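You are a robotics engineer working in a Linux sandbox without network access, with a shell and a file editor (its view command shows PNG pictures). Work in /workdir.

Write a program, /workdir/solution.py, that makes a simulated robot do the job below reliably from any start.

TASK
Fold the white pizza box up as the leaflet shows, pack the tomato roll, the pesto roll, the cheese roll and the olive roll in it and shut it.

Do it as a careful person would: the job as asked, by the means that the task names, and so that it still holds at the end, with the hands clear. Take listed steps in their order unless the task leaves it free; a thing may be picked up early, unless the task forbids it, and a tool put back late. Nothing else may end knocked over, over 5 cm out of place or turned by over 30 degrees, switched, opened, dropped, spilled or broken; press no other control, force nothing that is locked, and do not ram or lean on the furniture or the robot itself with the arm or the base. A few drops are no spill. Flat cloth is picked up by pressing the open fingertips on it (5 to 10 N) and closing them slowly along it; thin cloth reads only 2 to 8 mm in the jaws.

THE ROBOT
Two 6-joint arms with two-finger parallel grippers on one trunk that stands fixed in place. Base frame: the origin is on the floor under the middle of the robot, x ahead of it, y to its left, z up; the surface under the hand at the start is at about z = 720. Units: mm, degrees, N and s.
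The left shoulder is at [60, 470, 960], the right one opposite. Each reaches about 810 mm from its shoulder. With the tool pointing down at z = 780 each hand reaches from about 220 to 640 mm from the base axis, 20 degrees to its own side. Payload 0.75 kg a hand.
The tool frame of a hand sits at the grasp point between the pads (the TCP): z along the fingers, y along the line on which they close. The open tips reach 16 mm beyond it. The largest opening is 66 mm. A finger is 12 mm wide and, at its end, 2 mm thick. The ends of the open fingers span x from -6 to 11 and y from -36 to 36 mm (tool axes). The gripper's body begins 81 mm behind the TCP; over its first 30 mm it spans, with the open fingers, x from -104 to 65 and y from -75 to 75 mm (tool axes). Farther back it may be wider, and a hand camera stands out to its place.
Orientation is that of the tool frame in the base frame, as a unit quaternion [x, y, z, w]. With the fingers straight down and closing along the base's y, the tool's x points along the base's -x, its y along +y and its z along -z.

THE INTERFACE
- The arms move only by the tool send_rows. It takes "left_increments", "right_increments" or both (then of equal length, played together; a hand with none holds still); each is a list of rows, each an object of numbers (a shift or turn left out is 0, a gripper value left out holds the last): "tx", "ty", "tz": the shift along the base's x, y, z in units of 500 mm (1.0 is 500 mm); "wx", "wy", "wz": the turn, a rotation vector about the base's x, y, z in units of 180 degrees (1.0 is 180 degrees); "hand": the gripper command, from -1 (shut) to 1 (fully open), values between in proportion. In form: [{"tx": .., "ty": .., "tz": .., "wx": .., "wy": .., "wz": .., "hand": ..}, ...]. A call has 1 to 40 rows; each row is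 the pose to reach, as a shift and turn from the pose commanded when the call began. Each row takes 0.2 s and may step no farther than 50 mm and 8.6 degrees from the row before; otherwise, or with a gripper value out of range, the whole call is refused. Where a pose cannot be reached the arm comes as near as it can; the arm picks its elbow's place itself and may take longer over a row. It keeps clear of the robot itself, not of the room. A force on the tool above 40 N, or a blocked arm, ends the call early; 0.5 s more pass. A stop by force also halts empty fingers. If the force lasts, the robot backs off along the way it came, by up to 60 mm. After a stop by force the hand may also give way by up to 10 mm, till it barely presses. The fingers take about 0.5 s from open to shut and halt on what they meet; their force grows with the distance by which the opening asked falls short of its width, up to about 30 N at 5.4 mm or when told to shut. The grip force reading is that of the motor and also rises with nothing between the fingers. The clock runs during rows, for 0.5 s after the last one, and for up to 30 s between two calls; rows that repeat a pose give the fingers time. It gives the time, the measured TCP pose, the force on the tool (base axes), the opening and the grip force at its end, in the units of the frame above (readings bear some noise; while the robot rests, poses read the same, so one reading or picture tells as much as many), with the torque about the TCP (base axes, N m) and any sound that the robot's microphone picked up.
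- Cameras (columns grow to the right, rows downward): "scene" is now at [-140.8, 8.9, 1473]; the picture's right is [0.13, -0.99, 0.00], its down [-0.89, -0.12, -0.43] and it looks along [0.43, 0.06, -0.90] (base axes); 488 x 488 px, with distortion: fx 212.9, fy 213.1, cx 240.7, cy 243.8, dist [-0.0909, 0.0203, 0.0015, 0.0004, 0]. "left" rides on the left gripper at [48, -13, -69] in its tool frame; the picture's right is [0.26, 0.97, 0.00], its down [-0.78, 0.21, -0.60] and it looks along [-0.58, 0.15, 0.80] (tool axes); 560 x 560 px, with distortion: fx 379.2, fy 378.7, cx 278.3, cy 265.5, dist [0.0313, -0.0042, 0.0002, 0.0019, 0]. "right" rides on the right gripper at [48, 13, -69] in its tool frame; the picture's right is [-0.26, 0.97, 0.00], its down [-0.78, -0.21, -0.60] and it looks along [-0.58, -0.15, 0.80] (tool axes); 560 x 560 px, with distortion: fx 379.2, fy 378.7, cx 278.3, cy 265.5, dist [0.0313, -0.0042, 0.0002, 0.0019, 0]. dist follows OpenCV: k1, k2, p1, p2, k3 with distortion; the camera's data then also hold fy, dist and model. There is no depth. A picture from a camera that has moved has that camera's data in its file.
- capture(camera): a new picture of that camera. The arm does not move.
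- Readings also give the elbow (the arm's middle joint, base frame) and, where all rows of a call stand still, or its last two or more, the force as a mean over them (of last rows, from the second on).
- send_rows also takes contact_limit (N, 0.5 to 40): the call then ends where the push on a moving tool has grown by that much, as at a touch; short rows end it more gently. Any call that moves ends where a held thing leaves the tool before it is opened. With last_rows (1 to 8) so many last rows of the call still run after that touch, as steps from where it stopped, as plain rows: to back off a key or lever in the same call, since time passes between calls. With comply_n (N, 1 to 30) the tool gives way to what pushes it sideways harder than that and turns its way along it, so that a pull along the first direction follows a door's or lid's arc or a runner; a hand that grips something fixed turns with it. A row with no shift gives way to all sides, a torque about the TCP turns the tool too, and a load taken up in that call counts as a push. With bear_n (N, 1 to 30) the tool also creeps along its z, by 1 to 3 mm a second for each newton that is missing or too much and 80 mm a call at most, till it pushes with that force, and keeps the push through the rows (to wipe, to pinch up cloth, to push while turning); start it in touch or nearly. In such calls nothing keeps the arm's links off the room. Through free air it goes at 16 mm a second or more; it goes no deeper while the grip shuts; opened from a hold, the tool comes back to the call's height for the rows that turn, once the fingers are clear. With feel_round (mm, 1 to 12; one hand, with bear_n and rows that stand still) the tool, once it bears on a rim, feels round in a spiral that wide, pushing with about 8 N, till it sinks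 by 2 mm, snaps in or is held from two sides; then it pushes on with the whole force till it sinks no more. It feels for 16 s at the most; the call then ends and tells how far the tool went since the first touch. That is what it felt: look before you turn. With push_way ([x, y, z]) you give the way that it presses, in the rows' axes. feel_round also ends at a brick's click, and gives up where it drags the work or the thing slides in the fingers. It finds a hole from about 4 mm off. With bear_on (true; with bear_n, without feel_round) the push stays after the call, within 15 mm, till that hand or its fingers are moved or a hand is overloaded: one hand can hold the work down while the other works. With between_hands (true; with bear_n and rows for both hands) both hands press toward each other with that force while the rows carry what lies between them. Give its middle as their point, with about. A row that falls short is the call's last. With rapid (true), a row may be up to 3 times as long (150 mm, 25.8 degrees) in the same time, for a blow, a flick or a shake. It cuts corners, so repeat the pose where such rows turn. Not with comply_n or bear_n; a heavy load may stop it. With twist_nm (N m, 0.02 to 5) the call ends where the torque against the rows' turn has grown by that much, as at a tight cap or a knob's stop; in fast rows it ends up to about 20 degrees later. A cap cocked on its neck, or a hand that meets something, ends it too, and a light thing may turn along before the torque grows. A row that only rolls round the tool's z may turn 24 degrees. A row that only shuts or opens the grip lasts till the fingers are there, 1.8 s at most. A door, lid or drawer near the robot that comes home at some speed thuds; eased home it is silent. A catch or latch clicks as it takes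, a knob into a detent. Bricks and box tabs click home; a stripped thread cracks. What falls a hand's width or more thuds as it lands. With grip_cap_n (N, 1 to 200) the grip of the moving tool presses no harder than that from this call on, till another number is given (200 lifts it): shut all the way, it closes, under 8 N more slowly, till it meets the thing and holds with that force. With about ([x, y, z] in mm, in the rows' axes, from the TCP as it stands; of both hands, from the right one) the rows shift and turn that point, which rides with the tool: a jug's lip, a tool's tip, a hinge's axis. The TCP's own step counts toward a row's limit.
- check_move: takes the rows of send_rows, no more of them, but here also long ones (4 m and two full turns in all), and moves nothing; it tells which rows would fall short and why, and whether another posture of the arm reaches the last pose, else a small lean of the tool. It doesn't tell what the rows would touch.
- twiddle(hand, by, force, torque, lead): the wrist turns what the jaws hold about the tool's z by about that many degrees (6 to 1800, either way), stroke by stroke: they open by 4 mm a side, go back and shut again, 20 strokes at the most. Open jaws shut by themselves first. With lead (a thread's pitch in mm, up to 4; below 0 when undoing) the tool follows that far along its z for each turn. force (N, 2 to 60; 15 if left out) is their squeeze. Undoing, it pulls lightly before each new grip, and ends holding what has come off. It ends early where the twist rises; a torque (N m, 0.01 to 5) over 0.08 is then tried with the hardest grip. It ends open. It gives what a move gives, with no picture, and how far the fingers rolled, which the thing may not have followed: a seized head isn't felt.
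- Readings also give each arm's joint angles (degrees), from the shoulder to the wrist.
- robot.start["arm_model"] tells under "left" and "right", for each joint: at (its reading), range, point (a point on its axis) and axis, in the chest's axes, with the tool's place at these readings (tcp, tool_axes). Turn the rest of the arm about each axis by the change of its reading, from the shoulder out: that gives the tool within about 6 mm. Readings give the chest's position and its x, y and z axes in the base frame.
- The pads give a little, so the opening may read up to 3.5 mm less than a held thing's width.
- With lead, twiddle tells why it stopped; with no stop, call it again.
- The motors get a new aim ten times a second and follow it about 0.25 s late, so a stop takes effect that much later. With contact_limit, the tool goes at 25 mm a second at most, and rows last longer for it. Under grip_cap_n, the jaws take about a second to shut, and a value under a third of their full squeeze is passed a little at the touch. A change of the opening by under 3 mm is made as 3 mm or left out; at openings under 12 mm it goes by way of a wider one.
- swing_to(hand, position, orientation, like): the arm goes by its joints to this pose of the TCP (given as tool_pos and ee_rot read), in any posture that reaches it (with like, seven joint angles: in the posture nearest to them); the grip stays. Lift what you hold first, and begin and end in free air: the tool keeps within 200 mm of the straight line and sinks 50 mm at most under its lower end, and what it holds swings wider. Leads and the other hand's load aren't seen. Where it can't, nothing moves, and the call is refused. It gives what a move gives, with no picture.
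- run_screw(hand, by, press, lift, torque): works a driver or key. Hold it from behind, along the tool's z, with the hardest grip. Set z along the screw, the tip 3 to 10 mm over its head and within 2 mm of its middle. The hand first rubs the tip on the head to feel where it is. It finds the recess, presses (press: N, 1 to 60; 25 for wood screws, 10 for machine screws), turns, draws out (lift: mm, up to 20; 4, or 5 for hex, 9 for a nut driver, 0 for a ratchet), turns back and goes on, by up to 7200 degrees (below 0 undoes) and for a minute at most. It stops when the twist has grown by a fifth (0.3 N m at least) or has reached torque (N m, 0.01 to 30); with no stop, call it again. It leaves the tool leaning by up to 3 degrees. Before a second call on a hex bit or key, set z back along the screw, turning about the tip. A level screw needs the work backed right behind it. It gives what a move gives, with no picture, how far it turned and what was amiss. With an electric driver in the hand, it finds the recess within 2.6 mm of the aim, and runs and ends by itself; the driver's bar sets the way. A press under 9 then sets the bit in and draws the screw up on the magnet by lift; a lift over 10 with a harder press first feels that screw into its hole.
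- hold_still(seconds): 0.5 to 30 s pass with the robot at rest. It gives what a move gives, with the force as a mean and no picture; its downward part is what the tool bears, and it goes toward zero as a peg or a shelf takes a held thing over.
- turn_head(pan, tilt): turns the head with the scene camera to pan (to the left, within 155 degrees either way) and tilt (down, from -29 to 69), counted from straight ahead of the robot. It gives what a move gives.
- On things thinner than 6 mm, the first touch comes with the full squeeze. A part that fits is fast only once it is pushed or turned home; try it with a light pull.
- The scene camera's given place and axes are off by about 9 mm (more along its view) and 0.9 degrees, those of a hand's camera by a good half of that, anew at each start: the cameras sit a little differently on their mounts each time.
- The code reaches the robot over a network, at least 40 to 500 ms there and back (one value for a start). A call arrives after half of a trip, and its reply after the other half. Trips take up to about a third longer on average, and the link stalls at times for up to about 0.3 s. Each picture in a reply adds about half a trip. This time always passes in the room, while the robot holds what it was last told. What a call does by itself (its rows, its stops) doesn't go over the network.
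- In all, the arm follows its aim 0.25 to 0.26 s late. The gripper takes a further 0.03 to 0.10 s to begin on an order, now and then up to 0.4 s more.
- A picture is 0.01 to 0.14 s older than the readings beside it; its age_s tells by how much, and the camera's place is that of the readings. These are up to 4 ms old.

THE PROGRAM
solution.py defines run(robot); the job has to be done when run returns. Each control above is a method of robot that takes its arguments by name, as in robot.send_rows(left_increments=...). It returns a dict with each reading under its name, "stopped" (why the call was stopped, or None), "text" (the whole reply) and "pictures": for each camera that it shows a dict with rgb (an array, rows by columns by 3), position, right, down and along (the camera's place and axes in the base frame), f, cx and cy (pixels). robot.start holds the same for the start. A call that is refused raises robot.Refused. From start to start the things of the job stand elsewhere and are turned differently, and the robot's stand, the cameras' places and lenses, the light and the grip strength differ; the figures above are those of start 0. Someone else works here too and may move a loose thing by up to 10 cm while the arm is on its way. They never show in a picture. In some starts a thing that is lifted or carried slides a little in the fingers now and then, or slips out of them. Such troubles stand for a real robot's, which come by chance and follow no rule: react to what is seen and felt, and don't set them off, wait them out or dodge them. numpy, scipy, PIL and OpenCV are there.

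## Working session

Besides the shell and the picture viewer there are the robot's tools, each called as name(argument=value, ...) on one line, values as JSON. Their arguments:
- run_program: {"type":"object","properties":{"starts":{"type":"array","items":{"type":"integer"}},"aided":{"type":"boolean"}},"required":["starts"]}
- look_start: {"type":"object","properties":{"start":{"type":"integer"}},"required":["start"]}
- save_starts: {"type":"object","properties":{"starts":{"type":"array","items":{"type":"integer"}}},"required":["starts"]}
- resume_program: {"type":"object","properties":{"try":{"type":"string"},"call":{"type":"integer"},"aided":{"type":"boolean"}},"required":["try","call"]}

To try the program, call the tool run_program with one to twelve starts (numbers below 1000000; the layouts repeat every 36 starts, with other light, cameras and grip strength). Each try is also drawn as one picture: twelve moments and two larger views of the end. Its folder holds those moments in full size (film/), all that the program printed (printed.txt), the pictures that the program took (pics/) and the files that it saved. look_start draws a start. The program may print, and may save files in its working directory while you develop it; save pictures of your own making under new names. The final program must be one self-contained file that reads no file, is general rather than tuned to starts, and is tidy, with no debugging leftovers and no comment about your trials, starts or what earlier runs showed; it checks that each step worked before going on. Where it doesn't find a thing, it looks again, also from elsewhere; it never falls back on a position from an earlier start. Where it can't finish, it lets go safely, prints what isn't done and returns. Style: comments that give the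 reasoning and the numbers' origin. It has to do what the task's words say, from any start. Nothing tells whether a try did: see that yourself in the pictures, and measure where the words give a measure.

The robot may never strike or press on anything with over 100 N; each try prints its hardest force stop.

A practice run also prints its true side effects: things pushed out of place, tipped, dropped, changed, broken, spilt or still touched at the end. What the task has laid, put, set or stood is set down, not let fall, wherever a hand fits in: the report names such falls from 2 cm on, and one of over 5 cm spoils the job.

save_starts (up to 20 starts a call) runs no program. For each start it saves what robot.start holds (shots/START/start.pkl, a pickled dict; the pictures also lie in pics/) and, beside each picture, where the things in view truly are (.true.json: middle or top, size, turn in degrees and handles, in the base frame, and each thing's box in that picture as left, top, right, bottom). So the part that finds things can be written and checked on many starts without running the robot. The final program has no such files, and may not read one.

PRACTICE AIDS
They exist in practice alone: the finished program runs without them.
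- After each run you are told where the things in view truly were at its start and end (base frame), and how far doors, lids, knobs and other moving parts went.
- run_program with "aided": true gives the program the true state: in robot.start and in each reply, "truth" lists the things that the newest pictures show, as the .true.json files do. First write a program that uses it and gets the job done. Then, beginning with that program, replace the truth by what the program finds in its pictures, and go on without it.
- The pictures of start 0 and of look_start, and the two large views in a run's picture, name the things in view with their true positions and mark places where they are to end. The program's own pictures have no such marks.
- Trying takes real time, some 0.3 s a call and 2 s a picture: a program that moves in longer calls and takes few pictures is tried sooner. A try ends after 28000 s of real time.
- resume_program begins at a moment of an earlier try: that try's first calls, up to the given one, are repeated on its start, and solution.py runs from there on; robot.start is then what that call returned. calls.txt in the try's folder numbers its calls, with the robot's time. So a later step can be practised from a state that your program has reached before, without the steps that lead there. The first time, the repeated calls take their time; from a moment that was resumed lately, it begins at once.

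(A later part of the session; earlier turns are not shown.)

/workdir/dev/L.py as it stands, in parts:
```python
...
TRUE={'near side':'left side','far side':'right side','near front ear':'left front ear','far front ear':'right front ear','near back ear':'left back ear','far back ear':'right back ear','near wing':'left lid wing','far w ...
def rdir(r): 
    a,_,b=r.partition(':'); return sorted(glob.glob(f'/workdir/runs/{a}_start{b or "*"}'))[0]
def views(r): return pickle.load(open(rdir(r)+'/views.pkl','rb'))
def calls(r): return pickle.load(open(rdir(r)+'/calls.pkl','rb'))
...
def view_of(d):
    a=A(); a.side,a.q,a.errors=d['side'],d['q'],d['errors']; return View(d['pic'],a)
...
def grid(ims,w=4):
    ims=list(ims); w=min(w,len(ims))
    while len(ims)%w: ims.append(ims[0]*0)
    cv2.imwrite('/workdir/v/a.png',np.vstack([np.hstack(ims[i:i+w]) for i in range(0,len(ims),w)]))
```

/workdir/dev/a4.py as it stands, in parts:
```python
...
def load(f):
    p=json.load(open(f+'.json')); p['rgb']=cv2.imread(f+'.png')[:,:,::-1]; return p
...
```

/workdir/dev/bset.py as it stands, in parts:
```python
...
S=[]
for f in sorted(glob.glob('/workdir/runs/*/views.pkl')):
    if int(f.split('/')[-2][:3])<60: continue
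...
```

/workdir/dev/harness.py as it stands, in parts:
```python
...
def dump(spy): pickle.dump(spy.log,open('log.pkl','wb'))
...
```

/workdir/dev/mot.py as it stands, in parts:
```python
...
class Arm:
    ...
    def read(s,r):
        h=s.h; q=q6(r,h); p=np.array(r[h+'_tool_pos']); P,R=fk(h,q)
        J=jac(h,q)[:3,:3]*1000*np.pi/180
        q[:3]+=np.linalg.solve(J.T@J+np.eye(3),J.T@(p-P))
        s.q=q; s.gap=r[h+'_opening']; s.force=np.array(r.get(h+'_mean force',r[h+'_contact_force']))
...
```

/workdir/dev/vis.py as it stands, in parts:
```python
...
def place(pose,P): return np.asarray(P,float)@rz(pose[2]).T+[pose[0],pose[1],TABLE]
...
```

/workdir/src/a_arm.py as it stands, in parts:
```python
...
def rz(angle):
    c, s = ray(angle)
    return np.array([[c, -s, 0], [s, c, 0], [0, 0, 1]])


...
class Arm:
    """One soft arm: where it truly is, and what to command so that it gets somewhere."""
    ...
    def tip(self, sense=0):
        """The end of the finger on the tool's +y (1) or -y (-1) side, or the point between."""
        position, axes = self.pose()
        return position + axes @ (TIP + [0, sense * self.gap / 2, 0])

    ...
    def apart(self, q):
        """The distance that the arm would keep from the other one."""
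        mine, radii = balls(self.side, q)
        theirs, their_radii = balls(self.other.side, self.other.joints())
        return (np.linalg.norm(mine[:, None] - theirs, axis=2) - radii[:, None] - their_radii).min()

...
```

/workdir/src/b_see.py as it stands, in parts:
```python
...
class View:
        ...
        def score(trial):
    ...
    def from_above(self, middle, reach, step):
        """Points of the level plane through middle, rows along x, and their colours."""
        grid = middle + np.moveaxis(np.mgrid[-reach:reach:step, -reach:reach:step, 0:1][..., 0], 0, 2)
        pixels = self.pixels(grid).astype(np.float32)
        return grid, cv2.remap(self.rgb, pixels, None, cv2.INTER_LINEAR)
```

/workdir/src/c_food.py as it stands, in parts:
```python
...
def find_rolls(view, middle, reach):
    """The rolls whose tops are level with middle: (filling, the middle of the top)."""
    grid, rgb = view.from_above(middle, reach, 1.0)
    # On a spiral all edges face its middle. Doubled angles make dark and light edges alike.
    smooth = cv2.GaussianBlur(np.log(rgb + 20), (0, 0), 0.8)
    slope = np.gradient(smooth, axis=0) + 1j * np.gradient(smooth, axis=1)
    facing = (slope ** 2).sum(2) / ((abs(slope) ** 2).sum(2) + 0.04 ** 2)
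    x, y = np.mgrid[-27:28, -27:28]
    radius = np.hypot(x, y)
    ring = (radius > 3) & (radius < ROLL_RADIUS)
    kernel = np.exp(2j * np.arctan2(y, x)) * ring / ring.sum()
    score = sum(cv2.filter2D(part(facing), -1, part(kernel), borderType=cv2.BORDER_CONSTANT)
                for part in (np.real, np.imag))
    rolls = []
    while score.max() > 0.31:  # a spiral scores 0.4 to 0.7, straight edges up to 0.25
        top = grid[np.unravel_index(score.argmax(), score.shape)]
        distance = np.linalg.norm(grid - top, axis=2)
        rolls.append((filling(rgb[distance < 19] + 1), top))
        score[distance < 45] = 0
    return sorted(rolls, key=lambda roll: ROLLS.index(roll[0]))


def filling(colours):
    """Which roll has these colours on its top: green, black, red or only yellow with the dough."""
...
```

```bash
cd /workdir && cat runs/084_start45/printed.txt | cut -c1-1500; cat dev/tr6.py
```

```text
 survey_box survey_board 20cal [-0.   0.2 -0.1 -1.3  1.2 -6.1] [445.4 224.3  -0.8]; 35cal [ 0.3  0.1 -0.1 -1.9  3.1  0.5] [440.5 216.   -0.9]; edge 230.0;
== get_ready ck37 t62 [447.0, 220.0] y-1 
 39board [ 368. -173.    4.] [365.0, -170.0]; 41board [ 366. -172.    5.] [365.0, -170.0]; drag_board(F25) 55board [ 376. -261.    4.] [375.0, -258.0];
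== make_room ck56 t87 [447.0, 220.0] y-1 
 58lookl [-2  4  0]; drag_box(F21) 69lookl [-2  4  0]; nip(F35 max6) 85lookl [-2  5  0] FS3/3; nip(F34 max36) 101lookl [-2  4  0] FS14/15; sweep(F28 max149) 118lookl [-2  6  0] FS88/88 FFE-15/-14 FBE-14/-14; carry_by_side(F27) 130lookl [-2  5  0];  ! 143 ['fold', 'nip'] stopped in row 2 (left hand): the force on the tool passed i []
 nip(F40 max36) 146lookl [-2  5  1] NS14/15; carry_by_side(F27) 156lookl [-2  4  0]; sweep(F39 max154) 172lookl [-2  6  0] NS93/91 NFE-4/-25 NBE-6/-25;
== raise_sides ck174 t337 [428.0, 220.0] y-1 FS86 FFE-14 FBE-14 NS91 NFE-25 NBE-25
 carry_by_side(F25) 184lookl [-3  5  0]; bend(F25 max152) 201lookl [-2  5  0] NFE87/88; bend(F23 max158) 212lookl [-2  5  0] NBE89/88; bend(F25 max151) 231lookl [-3  5  0] FFE87/87; bend(F17 max156) 243lookl [-4  6  0] FBE88/88;
== turn_in_ears ck245 t501 [415.0, 245.0] y0 FS88 FFE87 FBE88 NS92 NFE88 NBE88
 nip(F34 max3) 261lookl [-2  5 -1] IW1/3; nip(F33 max32) 277lookl [-2  5  0] IW9/12; carry_by_side(F22) 287lookl [-3  6  0]; nip(F33 max43) 303lookl [-1  5  0] IW16/19; carry_by_side(F19) 313lookl [-2  4  0]; 328cal [ 0.3  0.3  0.1 -1.8  2.9  0.1] [413.   71.9   0.5];
== start_inner_wall ck328 t639 [420.0, 75.0] y1 IW19 FS86 FFE87 NS86 NFE88 NBE88
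  ! 340 ['roll_front', 'trace'] stopped in row 6 (right hand): the held thing left the tool; []
  ! 341 ['roll_front', 'trace'] stopped in row 2 (right hand): the held thing left the tool; []
 roll_front(F32) 362lookr [-8 -3  0]; seat_front(F34) 374lookr [-7 -4  0];  ! 376 ['lock_front', 'pinch'] stopped in row 5 (right hand): the force on the tool passed  []
  ! 382 ['lock_front', 'seat_front'] stopped in row 4 (right hand): the force on the tool passed  []
  ! 384 ['lock_front', 'seat_front'] stopped in row 4 (right hand): the force on the tool passed  []
  ! 386 ['lock_front', 'seat_front'] stopped in row 5 (right hand): the force on the tool passed  []
  ! 389 ['lock_front', 'seat_front'] stopped in row 4 (right hand): the force on the tool passed  []
  ! 391 ['lock_front', 'seat_front'] stopped in row 5 (right hand): the force on the tool passed  []
  ! 393 ['lock_front', 'seat_front'] stopped in row 5 (right hand): the force on the tool passed  []
 400lookr [-7 -4  0]; seat_front(F34)  ! 411 ['lock_front', 'pinch'] stopped in row 5 (right hand): the force on the tool passed  []
 seat_front(F29) seat_front(F31) survey_box 476lookl [  1 -43   0] FW88/25;
== lock_front ck476 t890 [424.0, 58.0] y3 FW25 WT31 IW53 FS89 FFE89 FBE88 NS90 NFE84 NBE88
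 483lookl [-2  5  0]; 486lookl [-2  5  0]; 489lookl [-2  5  0]; 492lookl [-2  5  0]; 495lookl [-2  5  0];
FAILED 495 GiveUp('the box does not slide') ['raise_back:1563', 'fold:1285', 'slide:1150'] [421.0, 137.0] y0 FW21 WT25 IW45 FS89 FFE88 FBE88 NS90 NFE84
exec(open('/workdir/dev/L.py').read())
run,a,b=sys.argv[1],int(sys.argv[2]),int(sys.argv[3]); V=views(run)
def errs(side,n):
    c=[d for d in V if d['side']==side]; return ([d for d in c if d['n']<=n+3] or c)[-1]['errors'] if c else np.zeros(12)
S={v:k for k,v in TRUE.items()}
for n,k,f,stack,r,T in calls(run):
    if a<=n<=b and k!='capture':
        o=[]; spot=[d for d in V if d['n']<=n+1][-1]['spot']
        for side in ('left','right'):
            arm=Arm.__new__(Arm); arm.side=side; arm.errors=errs(side,n); arm.read(r); o+=[((arm.tip()-place(spot,[0,0,0]))@rz(spot[2])).round(),(np.array(r[side+'_contact_force'])@rz(spot[2])).round(),f'g{arm.gap:.0f}']
        print(n,[x for x in stack if x not in('send','play','go')][-1],*o,T.get('',[0,'??',0])[1][:2],T.get('',[0,0,0])[2],*[''.join(w[0] for w in S.get(k,k).split()).upper()+f'{t[0]:.0f}' for k,t in T.items() if t[0] is not None and k in sys.argv[4:]])
```

```bash
cd /workdir && ls -la runs/*/views.pkl 2>/dev/null | awk '{print $5/1e6, $9}' | tail -40; ls -laS dev | head -12; ls /tmp | head -30; cat dev/L.py dev/sub.py; df -h /workdir | tail -1; nproc
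```

```text
37.7952 runs/061_start0/views.pkl
19.8406 runs/061_start26/views.pkl
24.5665 runs/062_start111/views.pkl
30.2355 runs/062_start26/views.pkl
15.1168 runs/063_start111/views.pkl
21.7308 runs/063_start127/views.pkl
22.675 runs/063_start26/views.pkl
25.5112 runs/064_start111/views.pkl
32.1258 runs/064_start26/views.pkl
5.66993 runs/065_start127/views.pkl
12.2848 runs/066_start127/views.pkl
5.67 runs/067_start127/views.pkl
32.1281 runs/068_start111/views.pkl
9.44996 runs/069_start111/views.pkl
2.83517 runs/070_start111/views.pkl
4.72518 runs/071_start111/views.pkl
4.72518 runs/072_start111/views.pkl
0.945165 runs/073_start111/views.pkl
1.89007 runs/074_start111/views.pkl
38.7428 runs/075_start111/views.pkl
34.0184 runs/076_start111/views.pkl
5e-06 runs/079_start127/views.pkl
23.6214 runs/080_start127/views.pkl
0.94535 runs/081_start127/views.pkl
10.3945 runs/082_start127/views.pkl
22.6749 runs/083_start26/views.pkl
29.2874 runs/083_start45/views.pkl
total 640
-rw-r--r--  1 agent agent 191139 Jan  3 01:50 obs.pkl
-rw-r--r--  1 agent agent  54618 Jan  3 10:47 old_solution.py
-rw-r--r--  1 agent agent  18267 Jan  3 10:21 new.py
-rw-r--r--  1 agent agent   7494 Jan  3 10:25 pipe.py
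-rw-r--r--  1 agent agent   7374 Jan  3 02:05 vis.py
-rw-r--r--  1 agent agent   7349 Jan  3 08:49 fold.py
-rw-r--r--  1 agent agent   6468 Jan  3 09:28 mot.py
-rw-r--r--  1 agent agent   5912 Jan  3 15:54 rig.py
-rw-r--r--  1 agent agent   4832 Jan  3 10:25 harness.py
-rw-r--r--  1 agent agent   4415 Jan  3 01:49 fit0.py
drwxr-xr-x  3 agent agent   4096 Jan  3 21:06 .
a.py
bash_jobs.1000
bash_tool_37e96ec3-afbd-4f18-9bc4-b2c01435691e
dry
dry.out
dry.txt
e.py
h.txt
line_io_timeout_responses
p.py
rep
sol_dry.py
t.py
t1.py
t2.py
t3.py
import glob,pickle,sys,os
for _f in sorted(glob.glob('/workdir/src/*.py')): exec(compile(open(_f).read(),_f,'exec'))
np.set_printoptions(precision=1,suppress=True,linewidth=200)
TRUE={'near side':'left side','far side':'right side','near front ear':'left front ear','far front ear':'right front ear','near back ear':'left back ear','far back ear':'right back ear','near wing':'left lid wing','far wing':'right lid wing'}
def rdir(r): 
    a,_,b=r.partition(':'); return sorted(glob.glob(f'/workdir/runs/{a}_start{b or "*"}'))[0]
def views(r): return pickle.load(open(rdir(r)+'/views.pkl','rb'))
def calls(r): return pickle.load(open(rdir(r)+'/calls.pkl','rb'))
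class A: pass
def view_of(d):
    a=A(); a.side,a.q,a.errors=d['side'],d['q'],d['errors']; return View(d['pic'],a)
def draw(v,box=None,size=420,tag='',found=None):
    im=v.rgb[...,::-1].astype(np.uint8).copy()
    if box is not None:
        for p in v.pixels(v.box_edges(box)[0]):
            if abs(p).max()<2000: cv2.circle(im,tuple(p.round().astype(int).tolist()),1,(0,0,255),-1)
    if found is not None:
        for p in found: cv2.circle(im,tuple(p.round().astype(int).tolist()),2,(0,200,0),-1)
    im=cv2.resize(im,(size,size),interpolation=cv2.INTER_AREA); cv2.putText(im,str(tag),(3,20),0,.6,(0,255,0),2); return im
def grid(ims,w=4):
    ims=list(ims); w=min(w,len(ims))
    while len(ims)%w: ims.append(ims[0]*0)
    cv2.imwrite('/workdir/v/a.png',np.vstack([np.hstack(ims[i:i+w]) for i in range(0,len(ims),w)]))
def sub(f,a,b):
    f='/workdir/src/'+{'a':'a_arm','b':'b_see','c':'c_food','d':'d_bench','e':'e_job'}[f]+'.py'
    s=open(f).read(); assert s.count(a)==1,(f,a,s.count(a)); open(f,'w').write(s.replace(a,b))
def cut(f,a,b,new):
    "replace from a up to (not including) b"
    f='/workdir/src/'+{'a':'a_arm','b':'b_see','c':'c_food','d':'d_bench','e':'e_job'}[f]+'.py'
    s=open(f).read(); assert s.count(a)==1,(f,a,s.count(a)); i=s.index(a); j=s.index(b,i); open(f,'w').write(s[:i]+new+s[j:])
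/dev/vda        252G  2.8G   79G   4% /
2
```

```bash
cd /workdir && cat dev/dry2.py dev/dryall; ls shots | wc -l; ls shots/0; ls dev
```

```text
"""Kinematic dry run of the new program: vision is replaced by the expected outcome."""
import sys,pickle,os,json,glob
sys.path.insert(0,'/workdir/dev')
from dry import Mock
s=sys.argv[1]; st=pickle.load(open(f'/workdir/shots/{s}/start.pkl','rb'))
T={t['name']:t for f in glob.glob(f'/workdir/shots/{s}/pics/*.true.json') for t in json.load(open(f))['things']}
os.makedirs('/tmp/dry',exist_ok=True); os.chdir('/tmp/dry')
exec(compile(open(os.environ.get('SOL','/workdir/solution.py')).read(),'solution','exec'))
RESUME=LAST=None; VERBOSE=False
ROLLPOS=[np.array(T[k+' roll']['centre'],float) for k in ROLLS]; PACKED=[]
def cal(self,arm):
    if arm is self.left: b=T['white pizza box']; self.box=Box(np.add([*b['centre'][:2],b['yaw']],eval(os.environ.get('OFF','0'))))
    n=0
    for p in islice(self.viewpoints(arm,place(self.box.spot,[0,-20,0])),7): self.move_to(arm,p); n+=1
    if n<7: print('DRY WARN few views',arm.side,n)
Bench.calibrate=cal
Bench.find_table_edge=lambda self:setattr(self,'edge',int(os.environ.get('EDGE') or {0:290,5:298,14:298,20:298,26:302,29:286,33:286,19:342,21:338,34:342}.get(int(s),242)))
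def look(self,arm,*creases,or_else=None):
    if or_else: self.box=self.box.but(angles=or_else)
    self.move_to(arm,next(self.viewpoints(arm,self.box.crease(creases[0] if creases else 'floor')[0])))
    if creases and self.box.angles[creases[0]]<1: self.expect(creases[0],15)
Bench.look=look
Bench.shoot=lambda self,arm:None
Bench.hover=lambda self,arm,pose_of,opening:self.move_to(arm,pose_of(),opening)
def lab(self): self.move_to(self.right,next(self.viewpoints(self.right,place(self.board,[0,0,12]))))
Bench.look_at_board=lab
def find_rolls(view,middle,reach): return [('tomato',middle)] if reach==60 else []
Job.packed_rolls=lambda self:(self.look(self.right),list(PACKED))[1]
def nxt(self): self.look_at_board(); return [place(self.board,[45*(-1)**k,45*(-1)**(k//2),12]) for k in range(len(PACKED),4)]
Job.loose_rolls=nxt
_mr=Job.move_roll
def mr(self,source,slot,others): Arm.gap=property(lambda a:47,lambda a,v:0); _mr(self,source,slot,others); del Arm.gap; PACKED.append(place(self.box.spot,[*slot,3])); return True
Job.move_roll=mr
_sf=Job.seat_front
def sf(self,w): _sf(self,w); self.clicks=2
Job.seat_front=sf
m=Mock(st); run(m); print('DRY OK',m.n,'calls',round(m.t),'s')
#!/bin/bash
cd /workdir; cat src/*.py dev/rig.py > /tmp/sol_dry.py
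seq 0 35 | SOL=/tmp/sol_dry.py xargs -P${P:-1} -I{} sh -c 'python3 dev/dry2.py {} 2>&1 | grep -E "FAILED|WARN|Error" | sed "s/^/{}: /"' > /tmp/dry.out 2>&1; echo done >> /tmp/dry.out
40
pics
start.pkl
L.py
a1.py
a10.py
a11.py
a12.py
a13.py
a2.py
a3.py
a4.py
a5.py
a6.py
a7.py
a8.py
a9.py
b1.py
b2.py
b3.py
bset.py
c1.py
c2.py
cam.py
crop.py
d1.py
d2.py
d3.py
d4.py
d5.py
d6.py
dry.py
dry2.py
dryall
e10.py
e11.py
e12.py
e13.py
e14.py
e15.py
e16.py
e17.py
e18.py
e19.py
e2.py
e20.py
e21.py
e22.py
e23.py
e3.py
e4.py
e5.py
e6.py
e7.py
e8.py
e9.py
fit0.py
fit1.py
fold.py
harness.py
keep
kin.py
lay.py
leval.py
lib.py
lset.py
lshow.py
mk
mk.sh
mont.py
mot.py
new.py
nipx.py
nipy.py
obs.pkl
old_solution.py
pipe.py
replay.py
rig.py
sub.py
tr.py
tr2.py
tr3.py
tr4.py
tr5.py
tr6.py
v1.py
vis.py
x1.py
x2.py
x3.py
```

```bash
cd /workdir && cat > /tmp/r1.py <<'E'
exec(open('/workdir/dev/L.py').read())
import inspect
src=open('/workdir/src/c_food.py').read()
src=src.replace("score.max() > 0.31","score.max() > 0.24").replace("rolls.append((filling(rgb[distance < 19] + 1), top))","rolls.append((filling(rgb[distance < 19] + 1), top, score.max()))")
exec(src)
out=[]
for f in sorted(glob.glob('/workdir/runs/*/views.pkl')):
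    try: V=pickle.load(open(f,'rb'))
    except: continue
    for d in V:
        if d['side']!='right' or not any(w in d['why'] for w in('move_roll','drag_board','look_at_board','packed_rolls','loose_rolls')): continue
        v=view_of(d); T=[np.array(t['centre']) for k,t in d['truth'].items() if k.endswith('roll')]
        mid=place(d['board'],[0,0,32]) if 'packed_rolls' not in d['why'] else place(d['spot'],[0,0,23])
        for name,top,sc in find_rolls(v,mid,260):
            ok=any(np.hypot(*(top-t)[:2])<30 for t in T)
            out.append((sc,ok,f.split('/')[-2],d['n'],d['why'][-1],cv2.resize(v.from_above(top,45,1.0)[1],(120,120)),d,top))
out.sort(key=lambda o:-o[0])
print('true',np.round([o[0] for o in out if o[1]][-25:],2).tolist(), sum(o[1] for o in out))
print('false',[(round(float(o[0]),2),o[2],o[3],o[4]) for o in out if not o[1]][:20])
def t(o):
    im=o[5][...,::-1].astype(np.uint8).copy(); cv2.putText(im,f'{o[0]:.2f}',(2,14),0,.5,(0,255,0) if o[1] else (0,0,255),2); return im
grid([t(o) for o in out if not o[1]][:24]+[t(o) for o in out if o[1]][-16:]+[t(o) for o in out if o[1]][::12][:8],8)
pickle.dump([(o[0],o[1],o[6],o[7]) for o in out],open('/tmp/rolls.pkl','wb'))
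E
python3 /tmp/r1.py
```

```text
true [0.6100000143051147, 0.6100000143051147, 0.6100000143051147, 0.6100000143051147, 0.6100000143051147, 0.6100000143051147, 0.6100000143051147, 0.6100000143051147, 0.6100000143051147, 0.6100000143051147, 0.6100000143051147, 0.6000000238418579, 0.5899999737739563, 0.5899999737739563, 0.5899999737739563, 0.5899999737739563, 0.5899999737739563, 0.5799999833106995, 0.5799999833106995, 0.5199999809265137, 0.5199999809265137, 0.49000000953674316, 0.4399999976158142, 0.4300000071525574, 0.4300000071525574] 147
false [(0.35, '080_start127', 701, 'move_roll'), (0.34, '080_start127', 717, 'move_roll'), (0.32, '080_start127', 717, 'move_roll'), (0.32, '062_start111', 36, 'views'), (0.31, '063_start111', 36, 'views'), (0.31, '064_start111', 36, 'views'), (0.31, '080_start127', 733, 'move_roll'), (0.29, '061_start0', 48, 'views'), (0.29, '062_start26', 58, 'views'), (0.28, '063_start26', 80, 'views'), (0.28, '080_start127', 717, 'move_roll'), (0.27, '064_start26', 36, 'views'), (0.27, '063_start111', 36, 'views'), (0.27, '083_start26', 58, 'views'), (0.27, '064_start26', 47, 'views'), (0.27, '080_start127', 717, 'move_roll'), (0.27, '083_start26', 36, 'views'), (0.27, '080_start127', 717, 'move_roll'), (0.27, '080_start127', 715, 'views'), (0.27, '062_start111', 36, 'views')]
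```

View /workdir/v/a.png

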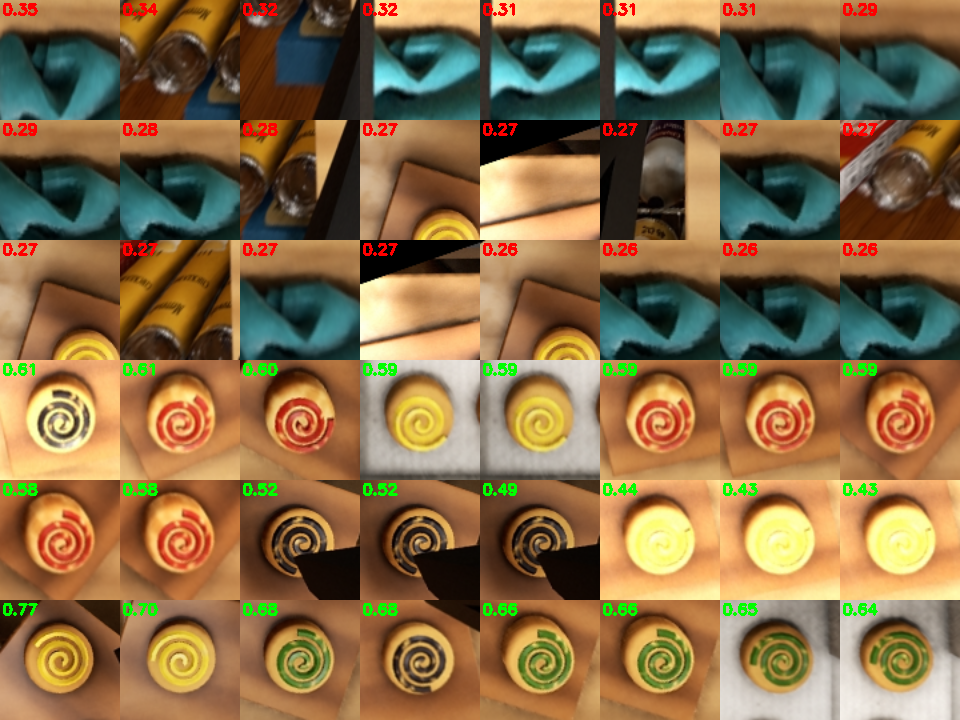

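```bash
cd /workdir && cat > /tmp/r2.py <<'E'
exec(open('/workdir/dev/L.py').read())
for r in ('084:38','084:60','084:48','084:70'):
    for n,k,f,stack,rep,T in calls(r):
        if 'other arm' in rep['text']:
            L=Arm.__new__(Arm); R=Arm.__new__(Arm); L.side,R.side='left','right'; L.errors=R.errors=np.zeros(12); L.other,R.other=R,L; L.read(rep); R.read(rep)
            print(r,n,stack[-4:],[l[:200] for l in rep['text'].split('\n') if 'other arm' in l],L.q.round(),R.q.round(),round(L.apart(L.q)))
E
python3 /tmp/r2.py; tail -c 900 runs/084_start38/printed.txt
```

```text
084:38 488 ['move_to', 'travel', 'play', 'send'] ['left hand out of reach, approached as far as the arm can: row 1 (row 1: the arm would meet the other arm; short by 11.0 mm and 2.0 degrees)'] [62. 33. 68.  3. 78. 76.] [ 54.  43.  82. -14.  52.  58.] 11
084:38 490 ['move_to', 'travel', 'play', 'send'] ['left hand out of reach, approached as far as the arm can: row 2 (row 2: the arm would meet the other arm; short by 8.0 mm and 1.0 degrees)'] [66. 34. 63. -0. 82. 79.] [ 54.  43.  82. -14.  52.  58.] 17
084:38 492 ['move_to', 'travel', 'play', 'send'] ['left hand out of reach, approached as far as the arm can: row 2 (row 2: the arm would meet the other arm; short by 20.0 mm and 1.0 degrees)'] [68. 35. 59. -2. 86. 80.] [ 54.  43.  82. -14.  52.  58.] 24
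084:60 460 ['move_to', 'travel', 'play', 'send'] ['left hand out of reach, approached as far as the arm can: row 1 (row 1: the arm would meet the other arm; short by 16.0 mm and 2.0 degrees)'] [61. 33. 67.  0. 81. 75.] [ 55.  44.  81. -12.  49.  61.] 5
084:60 462 ['move_to', 'travel', 'play', 'send'] ['left hand out of reach, approached as far as the arm can: row 3 (row 3: the arm would meet the other arm; short by 32.0 mm and 4.0 degrees)'] [66. 34. 63. -4. 85. 79.] [ 55.  44.  81. -12.  49.  61.] 15
084:60 464 ['move_to', 'travel', 'play', 'send'] ['left hand out of reach, approached as far as the arm can: row 2 (row 2: the arm would meet the other arm; short by 17.0 mm and 1.0 degrees)'] [68. 35. 58. -6. 89. 80.] [ 55.  44.  81. -12.  49.  61.] 20
084:48 381 ['move_to', 'travel', 'play', 'send'] ['left hand out of reach, approached as far as the arm can: row 3 (row 3: the arm would meet the other arm; short by 32.0 mm and 4.0 degrees)'] [66. 33. 64. -0. 84. 79.] [ 54.  43.  82. -11.  48.  58.] 21
084:48 383 ['move_to', 'travel', 'play', 'send'] ['left hand out of reach, approached as far as the arm can: row 2 (row 2: the arm would meet the other arm; short by 13.0 mm and 1.0 degrees)'] [69. 34. 59. -2. 87. 81.] [ 54.  43.  82. -10.  48.  58.] 29
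084:70 427 ['move_to', 'travel', 'play', 'send'] ['left hand out of reach, approached as far as the arm can: row 2 (row 2: the arm would meet the other arm; short by 21.0 mm and 3.0 degrees)'] [65. 33. 64. -2. 84. 75.] [ 54.  44.  80. -10.  50.  59.] 20
084:70 429 ['move_to', 'travel', 'play', 'send'] ['left hand out of reach, approached as far as the arm can: row 2 (row 2: the arm would meet the other arm; short by 12.0 mm and 1.0 degrees)'] [68. 34. 59. -5. 87. 77.] [ 54.  44.  80. -10.  50.  59.] 30
BE88 NS89 NFE90 NBE88
 nip(F30 max6) 453lookl [-9  2  0] LF-1/nan;  ! 466 ['fold', 'nip'] stopped in row 2 (left hand): the force on the tool passed i []
 nip(F34 max34) 469lookl [-8  2  0] LF13/nan; 476lookl [-8  3  0]; lift_lid(F24 max0) 486lookl [-7  2  0] BW35/34 L-1/nan LF12/nan;
== raise_back ck486 t1015 [424.0, 30.0] y0 FW90 WT89 IW92 BW34 FS90 FFE90 FBE90 NS89 NFE90 NBE90
  ! 488 ['move_to', 'travel']  ['left hand out of reach, approached as far as the arm can: ro']
  ! 490 ['move_to', 'travel']  ['left hand out of reach, approached as far as the arm can: ro']
  ! 492 ['move_to', 'travel']  ['left hand out of reach, approached as far as the arm can: ro']

FAILED 493 GiveUp('the left hand does not get to [215. -36. 888.]') ['fold_lid_flaps:1578', 'fold:1285', 'slide:1149', 'g:1826', 'look:1043', 'move_to:921'] [388.0, 12.0] y0 FW90 WT89 IW92 BW34 FS90 FFE90 FBE90 NS89 NFE90 NBE90
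```

```bash
cd /workdir && cat > dev/tr6.py <<'E'
exec(open('/workdir/dev/L.py').read())
run,a,b=sys.argv[1],int(sys.argv[2]),int(sys.argv[3])
CK={int(f.split('_')[-1][:-4]):f for f in glob.glob(rdir(run)+'/ck_*.pkl')}
def ck(n): return pickle.load(open(CK[max([k for k in CK if k<=n] or [min(CK)])],'rb'))
S={v:k for k,v in TRUE.items()}
for n,k,f,stack,r,T in calls(run):
    if a<=n<=b and k!='capture':
        o=[]; c=ck(n); spot=c['box'][0]
        for side in ('left','right'):
            arm=Arm.__new__(Arm); arm.side=side; arm.errors=c[side]['errors']; arm.read(r); o+=[((arm.tip()-place(spot,[0,0,0]))@rz(spot[2])).round(),(np.array(r[side+'_contact_force'])@rz(spot[2])).round(),f'g{arm.gap:.0f}']
        print(n,[x for x in stack if x not in('send','play','go')][-1],*o,T.get('',[0,'??',0])[1][:2],T.get('',[0,0,0])[2],*[''.join(w[0] for w in S.get(k,k).split()).upper()+f'{t[0]:.0f}' for k,t in T.items() if t[0] is not None and k in sys.argv[4:]],'CLICK'*r['text'].count('click'))
E
for s in 45 55; do grep -o "== start_inner_wall ck[0-9]*" runs/084_start$s/printed.txt; done; python3 dev/tr6.py 084:45 330 362 'front wall' 'wall top' 'inner wall'; for s in 26 38 48 55 60 65 70; do grep -o "[0-9]*lookl [^;]*; [0-9]*cal[^;]*;" runs/084_start$s/printed.txt | tail -1;  grep -o "== start_inner_wall.*" runs/084_start$s/printed.txt; done
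```

```text
== start_inner_wall ck328
== start_inner_wall ck326
331 land [13. 65. 29.] [ 3. -4.  5.] g66 [ -47. -184.  148.] [-11. -13.  -2.] g66 [420.0, 75.0] 1.0 IW19 WT0 FW-0 
332 touch_down [ 8. 69. 11.] [ 3. -4.  6.] g66 [ -47. -184.  148.] [-11. -12.  -1.] g66 [420.0, 75.0] 1.0 IW19 WT0 
333 touch_down [ 5. 72.  2.] [ 4. -5.  9.] g66 [ -47. -184.  148.] [-11. -12.  -2.] g66 [420.0, 75.0] 1.0 IW19 WT0 
334 touch_down [ 5. 72.  2.] [ 4. -3. 14.] g66 [ -47. -184.  148.] [-10. -13.  -3.] g66 [420.0, 75.0] 1.0 IW19 WT0 
335 travel [ 5. 72.  2.] [ 4. -4. 15.] g66 [   6. -207.   74.] [3. 1. 4.] g0 [420.0, 75.0] 1.0 IW19 WT0 FW-0 
337 roll_front [ 5. 72.  2.] [ 3. -5. 14.] g66 [   4. -211.    5.] [-8. -5.  8.] g0 [420.0, 75.0] 1.0 IW19 WT0 FW-0 
338 trace [ 6. 72.  2.] [ 4. -3. 15.] g66 [  4. -92.  38.] [ 7.  7. 11.] g36 [420.0, 75.0] 1.0 WT66 FW84 IW45 
339 wait [ 5. 72.  2.] [ 4. -4. 18.] g66 [  3. -92.  38.] [ 3.  4. 11.] g36 [420.0, 75.0] 1.0 WT68 FW84 IW45 
340 trace [ 6. 73.  3.] [-3.  4.  4.] g66 [  5. -83.  35.] [11. 10. -0.] g32 [421.0, 75.0] 1.0 WT69 FW89 IW50 
341 trace [ 6. 73.  3.] [-0.  0.  4.] g66 [  3. -84.  31.] [12. 12.  1.] g32 [421.0, 75.0] 1.0 WT70 FW87 IW61 
342 trace [ 6. 73.  2.] [ 1.  3. 20.] g66 [  5. -82.   7.] [-13. -18.   6.] g29 [421.0, 75.0] 1.0 IW86 FW88 WT71 
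343 roll_front [ 6. 73.  2.] [-1.  0. 20.] g66 [  5. -86.   4.] [18. 25. -9.] g26 [421.0, 76.0] 1.0 IW94 FW89 WT69 
344 roll_front [ 6. 73.  2.] [ 0.  1. 18.] g66 [  4. -86.   4.] [ 16.  24. -11.] g20 [421.0, 75.0] 1.0 IW98 FW89 WT69 
345 roll_front [ 6. 73.  2.] [ 0.  1. 18.] g66 [  4. -90.   5.] [17. 25. -9.] g15 [421.0, 75.0] 1.0 FW90 IW106 WT69 
346 roll_front [ 6. 73.  2.] [ 1.  1. 18.] g66 [  3. -92.   5.] [16. 26. -3.] g8 [421.0, 75.0] 1.0 FW90 IW110 WT70 
347 grip [ 6. 72.  2.] [ 1. -0. 17.] g66 [  3. -92.   5.] [16. 25. -4.] g9 [421.0, 75.0] 1.0 FW90 IW110 WT70 
348 grip [ 6. 72.  2.] [ 0.  1. 17.] g66 [  3. -92.   5.] [14. 22. -3.] g9 [421.0, 75.0] 1.0 FW90 IW110 WT70 
349 grip [ 6. 72.  2.] [ 0.  1. 16.] g66 [  3. -92.   5.] [11. 18. -3.] g8 [421.0, 75.0] 1.0 FW90 IW110 WT70 
350 seat_front [ 6. 71.  2.] [ 1.  0. 16.] g66 [  2. -93.   5.] [-13. -21.   7.] g8 [421.0, 74.0] 0.0 FW90 IW110 WT70 
351 seat_front [ 6. 71.  2.] [ 0.  1. 17.] g66 [  2. -93.   4.] [-14. -22.   6.] g9 [421.0, 74.0] 0.0 FW90 IW109 WT71 
352 seat_front [ 6. 71.  2.] [-1.  2. 18.] g66 [  2. -93.   5.] [17. 23. -5.] g8 [421.0, 74.0] 0.0 FW90 IW113 WT67 
353 grip [ 6. 71.  2.] [-8.  8. 14.] g66 [  2. -93.   5.] [15. 22. -8.] g9 [421.0, 74.0] 0.0 FW90 IW113 WT67 
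354 seat_front [ 6. 71.  2.] [-6.  7. 16.] g66 [  2. -93.   4.] [ -7. -11.   7.] g9 [421.0, 74.0] 0.0 FW90 IW113 WT67 
355 seat_front [ 6. 71.  2.] [-7.  6. 17.] g66 [  3. -93.   4.] [ 9. 13.  7.] g10 [421.0, 74.0] 0.0 FW90 IW113 WT67 
356 seat_front [ 5. 71.  2.] [-6.  7. 17.] g66 [  2. -93.   2.] [17. 26. -8.] g9 [420.0, 74.0] 0.0 FW90 IW113 WT67 
357 grip [ 5. 71.  2.] [-7.  6. 17.] g66 [  2. -93.   3.] [  6.   9. -10.] g18 [420.0, 74.0] 0.0 FW90 IW109 WT65 
358 rise [ 5. 70.  2.] [-2.  2. 16.] g66 [  2. -97.  72.] [-2. -3. -8.] g18 [420.0, 72.0] 0.0 IW67 WT40 FW52 
359 travel [ 5. 70.  2.] [-3.  2. 16.] g66 [  6. -88. 122.] [-18. -22.  -2.] g60 [420.0, 72.0] 0.0 IW67 WT40 FW52 
361 travel [ 5. 70.  2.] [-2.  4. 16.] g66 [-101.  -84.  192.] [13. 23. -1.] g66 [420.0, 72.0] 0.0 IW67 FW52 
298lookl [0 5 1]; 313cal [ 0.7 -0.1 -0.4 -0.4 -0.3  2.7] [420.6  76.3   0.7];
== start_inner_wall ck313 t612 [422.0, 74.0] y0 IW18 FS88 FFE88 NS84 NFE88 NBE88
380lookl [-8  2  0]; 395cal [-0.  -0.5  0.3  3.  -1.9  1.6] [425.6  85.8   0.9];
== start_inner_wall ck395 t823 [428.0, 78.0] y1 IW17 FS85 FFE86 NS84 NFE88 NBE88
284lookl [3 4 0]; 299cal [-0.2  0.3 -0.2 -0.1  1.1  2. ] [416.3  72.6  -0.1];
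== start_inner_wall ck299 t644 [417.0, 73.0] y0 IW16 FS86 FFE88 NS84 NFE88 NBE88
311lookl [-4  3  0]; 326cal [ 1.   0.3 -0.2 -2.4  0.1 -1. ] [417.9  75.1   0.3];
== start_inner_wall ck326 t642 [421.0, 73.0] y0 IW17 FS88 FFE88 NS84 NFE87 NBE88
340lookl [-6 -9 -1]; 355cal [-0.8 -0.5  0.3  1.2  1.  -0.8] [422.5  85.    0.9];
== start_inner_wall ck355 t696 [424.0, 87.0] y2 IW17 FS86 FFE88 NS84 NFE88 NBE87
337lookl [ 0 -2  0]; 352cal [ 0.2  0.3 -0.2 -1.4 -0.4  1.9] [420.   78.8   0.1];
== start_inner_wall ck352 t706 [417.0, 78.0] y0 IW18 FFE88 NS84 NFE88
318lookl [-7 -4 -1]; 333cal [-0.1 -0.7  0.8  0.2 -0.2  1.1] [423.7  81.6  -0.8];
== start_inner_wall ck333 t702 [427.0, 82.0] y0 IW19 FS86 FFE88 NS84 NFE87 NBE89
```

```bash
cd /workdir && for p in 26:313 38:395 48:299 55:326 60:355 65:352 70:333; do s=${p%:*}; n=${p#*:}; echo "-- $s"; python3 dev/tr6.py 084:$s $((n+9)) $((n+20)) 'front wall' 'wall top' 'inner wall' | sed -E 's/^([0-9]+ [a-z_]+) \[[^]]*\] \[[^]]*\] g[0-9]+/\1/' | grep -v wait | head -8; done
```

```text
-- 26
322 roll_front [   2. -211.    9.] [-8. -4. 14.] g0 [422.0, 74.0] 0.0 IW18 WT0 FW0 
323 trace [  1. -88.  43.] [ 6.  6. 14.] g35 [422.0, 75.0] 0.0 WT67 FW90 IW40 
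325 trace [  1. -79.  29.] [11. 13.  0.] g32 [422.0, 75.0] 0.0 WT97 IW38 FW90 
326 trace [  0. -80.   6.] [-13. -18.   8.] g30 [422.0, 75.0] 0.0 IW58 FW90 WT98 
327 roll_front [  0. -80.   6.] [14. 23. -5.] g27 [422.0, 75.0] 0.0 IW61 FW90 WT97 
328 roll_front [  1. -84.   6.] [ 2.  6. -7.] g22 [422.0, 75.0] 0.0 IW81 FW89 WT84 
329 roll_front [  1. -87.   6.] [14. 19. -8.] g15 [422.0, 75.0] 0.0 FW89 IW100 WT72 
330 roll_front [  1. -90.   6.] [18. 25. -8.] g8 [422.0, 75.0] 0.0 FW90 IW109 WT71 
-- 38
404 roll_front [   3. -212.    4.] [-10.  -5.   7.] g0 [428.0, 78.0] 1.0 IW17 WT0 FW-0 
405 trace [  1. -87.  51.] [-6. -6. 14.] g31 [428.0, 78.0] 1.0 WT52 FW90 IW38 
406 trace [  1. -92.  41.] [ 2.  5. 13.] g36 [428.0, 78.0] 1.0 WT80 FW86 IW39 
408 trace [  2. -79.  12.] [-13. -19.   7.] g31 [428.0, 78.0] 1.0 IW56 FW90 WT98 
409 roll_front [  2. -81.  10.] [17. 24. -6.] g27 [428.0, 78.0] 1.0 IW61 FW90 WT97 
410 roll_front [  2. -84.   9.] [18. 27. -7.] g22 [428.0, 78.0] 1.0 IW81 FW89 WT84 
411 roll_front [  2. -87.   9.] [19. 26. -9.] g15 [428.0, 79.0] 1.0 IW101 FW89 WT72 
412 roll_front [  2. -90.   9.] [ 17.  24. -10.] g8 [428.0, 79.0] 1.0 FW90 IW109 WT71 
-- 48
308 roll_front [   2. -212.    2.] [-10.  -7.   9.] g0 [417.0, 73.0] 0.0 IW16 WT0 FW0 
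309 trace [  2. -86.  51.] [-8. -6. 14.] g29 [417.0, 73.0] 0.0 WT39 IW39 FW90 
310 trace [  2. -91.  41.] [ 4.  6. 11.] g35 [417.0, 73.0] 0.0 WT67 FW83 IW39 
312 trace [  3. -81.  33.] [10. 10.  3.] g30 [417.0, 74.0] 0.0 WT84 FW90 IW42 
313 trace [  5. -80.   9.] [-13. -22.  10.] g30 [417.0, 74.0] 0.0 IW56 FW90 WT98 
314 roll_front [  5. -83.   8.] [-6. -8.  2.] g26 [417.0, 74.0] 0.0 IW68 FW89 WT92 
315 roll_front [  5. -83.   8.] [ -8. -14.   9.] g26 [417.0, 74.0] 0.0 IW66 FW89 WT94 
316 roll_front [  5. -84.   8.] [18. 24. -5.] g22 [417.0, 74.0] 0.0 IW77 FW89 WT86 
-- 55
335 roll_front [  -1. -211.    3.] [-8. -6.  7.] g0 [421.0, 73.0] 0.0 IW17 WT0 FW-0 
336 trace [  0. -86.  48.] [-7. -5. 12.] g28 [421.0, 74.0] 0.0 WT57 IW39 FW89 
337 trace [  0. -91.  37.] [ 4.  6. 10.] g36 [421.0, 74.0] 0.0 WT83 FW87 IW39 
339 trace [  1. -80.  31.] [8. 9. 1.] g31 [421.0, 74.0] 0.0 WT94 IW38 FW90 
340 trace [  3. -80.  30.] [11. 14.  0.] g31 [422.0, 75.0] 0.0 WT96 IW38 FW89 
341 trace [ -1. -78.   5.] [-12. -18.   6.] g31 [422.0, 75.0] 0.0 IW56 FW89 WT97 
342 roll_front [ -1. -81.   6.] [-12. -16.  -1.] g26 [423.0, 75.0] 0.0 IW66 FW89 WT94 
343 roll_front [ -1. -81.   5.] [-17. -20.   7.] g26 [423.0, 75.0] 0.0 IW65 FW89 WT94 
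-- 60
364 roll_front [   3. -212.    8.] [-12.  -9.  14.] g0 [423.0, 87.0] 2.0 IW17 WT0 FW0 
365 trace [  2. -88.  48.] [-8. -7. 14.] g31 [423.0, 88.0] 2.0 WT54 FW91 IW37 
366 trace [  2. -92.  42.] [ 7.  5. 12.] g36 [423.0, 88.0] 2.0 WT73 FW87 IW39 
368 trace [  3. -79.  11.] [-16. -23.   8.] g31 [423.0, 88.0] 2.0 IW57 FW90 WT98 
369 roll_front [  3. -81.   8.] [5. 7. 0.] g26 [423.0, 88.0] 2.0 IW64 FW89 WT96 
370 roll_front [  2. -81.   8.] [20. 31. -8.] g26 [423.0, 88.0] 2.0 IW64 FW89 WT96 
371 roll_front [  2. -84.   8.] [22. 31. -4.] g21 [423.0, 88.0] 2.0 IW85 FW89 WT82 
372 roll_front [  2. -90.   8.] [ 5.  7. -0.] g14 [423.0, 88.0] 2.0 FW90 IW101 WT78 
-- 65
361 roll_front [   0. -214.    4.] [-10.  -7.   8.] g0 [417.0, 78.0] 0.0 IW18 WT0 FW-0 
362 trace [ -0. -88.  51.] [-9. -8. 14.] g30 [417.0, 78.0] 0.0 WT44 IW40 FW91 
363 trace [ -0. -90.  45.] [ 6.  9. 14.] g36 [417.0, 78.0] 0.0 WT54 FW90 IW42 
365 trace [  4. -81.  13.] [-14. -22.  10.] g30 [417.0, 78.0] 0.0 IW55 FW90 WT98 
366 roll_front [  4. -84.  11.] [13. 19.  0.] g24 [418.0, 79.0] 0.0 IW65 FW89 WT95 
367 roll_front [  4. -83.  11.] [ 7.  8. 10.] g24 [418.0, 79.0] 0.0 IW66 FW89 WT95 
368 roll_front [  4. -85.  11.] [14. 19. -5.] g22 [418.0, 79.0] 0.0 IW77 FW89 WT87 
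369 roll_front [  3. -89.  11.] [-2. -3. -6.] g16 [417.0, 78.0] 0.0 IW96 FW89 WT74 
-- 70
342 roll_front [   6. -210.   11.] [-11.  -9.  14.] g0 [427.0, 82.0] 0.0 IW18 WT0 FW0 
343 trace [  2. -89.  42.] [ 8.  8. 11.] g36 [427.0, 82.0] 0.0 WT75 FW88 IW43 
345 trace [  3. -80.  26.] [-5. -8. -0.] g30 [427.0, 83.0] 0.0 IW47 WT97 FW89 
346 trace [  2. -79.   7.] [-16. -25.  11.] g29 [427.0, 83.0] 0.0 IW59 FW89 WT97 
347 roll_front [  2. -80.   7.] [17. 26. -5.] g27 [427.0, 83.0] 0.0 IW61 FW89 WT97 
348 roll_front [  3. -82.   7.] [11. 19. -8.] g22 [427.0, 83.0] 0.0 IW80 FW89 WT85 
349 roll_front [  3. -86.   7.] [ 5.  9. -7.] g15 [427.0, 83.0] 0.0 FW89 IW101 WT72 
350 roll_front [  4. -89.   7.] [ 19.  29. -10.] g8 [428.0, 83.0] 0.0 FW90 IW108 WT72 
```

```bash
cd /workdir && for p in 26:313 38:395 48:299 55:326 60:355 65:352 70:333; do s=${p%:*}; n=${p#*:}; echo "-- $s"; python3 dev/tr6.py 084:$s $((n+16)) $((n+50)) 'front wall' 'wall top' 'inner wall' | sed -E 's/^([0-9]+ [a-z_]+) \[[^]]*\] \[[^]]*\] g[0-9]+/\1/' | grep -B2 -A1 CLICK; done
```

```text
-- 26
345 land [ -0. -89.  78.] [3. 4. 5.] g60 [421.0, 73.0] 0.0 WT77 IW102 FW90 
346 touch_down [  0. -90.  60.] [3. 3. 6.] g60 [421.0, 73.0] 0.0 WT77 IW102 FW90 
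347 touch_down [ -0. -89.  57.] [-7. -9. 10.] g59 [421.0, 73.0] 0.0 WT82 IW98 FW90 CLICKCLICK
348 touch_down [ -1. -90.  57.] [11. 14. -4.] g60 [421.0, 73.0] 0.0 WT82 IW98 FW90 
-- 38
427 land [  1. -87.  80.] [1. 4. 5.] g60 [427.0, 78.0] 0.0 WT79 IW100 FW90 
428 touch_down [  1. -87.  62.] [3. 5. 5.] g60 [427.0, 78.0] 0.0 WT79 IW100 FW90 
429 touch_down [  1. -87.  58.] [ 4.  6. 10.] g60 [427.0, 78.0] 0.0 WT82 IW97 FW90 CLICKCLICK
430 touch_down [  3. -86.  61.] [-7. -9. -5.] g60 [427.0, 78.0] 0.0 WT82 IW97 FW90 
-- 48
333 land [ -2. -85.  81.] [6. 7. 6.] g60 [417.0, 74.0] 0.0 WT79 IW100 FW90 
334 touch_down [ -2. -85.  63.] [6. 6. 4.] g60 [417.0, 74.0] 0.0 WT79 IW100 FW90 
335 touch_down [ -3. -87.  53.] [13. 18.  9.] g60 [417.0, 74.0] 0.0 WT81 IW98 FW90 CLICKCLICK
336 touch_down [ -3. -86.  53.] [ 1.  1. 10.] g60 [417.0, 74.0] 0.0 WT81 IW98 FW90 
-- 55
355 grip [ -0. -89.   6.] [17. 22. -4.] g9 [422.0, 76.0] 0.0 FW90 IW103 WT77 
356 seat_front [ -1. -89.   6.] [-12. -16.  10.] g9 [422.0, 75.0] 0.0 FW90 IW101 WT80 
357 seat_front [ -1. -90.   6.] [-14. -22.  11.] g10 [422.0, 75.0] 0.0 FW90 IW100 WT80 CLICKCLICK
358 seat_front [ -1. -89.   5.] [14. 20. -0.] g9 [422.0, 75.0] 0.0 FW90 IW100 WT80 
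-- 60
376 grip [  0. -90.   6.] [ 6. 10. -8.] g9 [423.0, 88.0] 2.0 FW90 IW101 WT79 
377 grip [  0. -90.   6.] [ 6. 11. -8.] g8 [422.0, 88.0] 2.0 FW90 IW101 WT79 
378 seat_front [ -1. -91.   6.] [-15. -20.  10.] g8 [422.0, 87.0] 2.0 FW90 IW101 WT80 CLICKCLICK
379 seat_front [ -1. -91.   6.] [-17. -25.  13.] g9 [422.0, 87.0] 2.0 FW90 IW100 WT80 
-- 65
373 grip [  2. -92.  12.] [-5. -7. -4.] g8 [417.0, 78.0] 0.0 FW90 IW109 WT72 
374 seat_front [  2. -92.  11.] [-14. -21.  12.] g8 [417.0, 78.0] 0.0 FW90 IW105 WT75 
375 seat_front [  2. -93.  10.] [-15. -25.  13.] g9 [417.0, 78.0] 0.0 IW101 FW90 WT80 CLICKCLICK
376 seat_front [  2. -92.  10.] [18. 24. -2.] g8 [417.0, 78.0] 0.0 FW90 IW101 WT79 
-- 70
365 land [  3. -88.  80.] [5. 7. 6.] g60 [426.0, 82.0] -1.0 WT77 IW102 FW90 
366 touch_down [  4. -88.  63.] [5. 7. 6.] g60 [426.0, 82.0] -1.0 WT77 IW102 FW90 
367 touch_down [  4. -89.  58.] [-10. -13.   8.] g60 [426.0, 82.0] -1.0 WT83 IW96 FW90 CLICKCLICK
368 touch_down [  6. -87.  66.] [ 4.  5. -1.] g60 [426.0, 82.0] -1.0 WT83 IW96 FW90 
```

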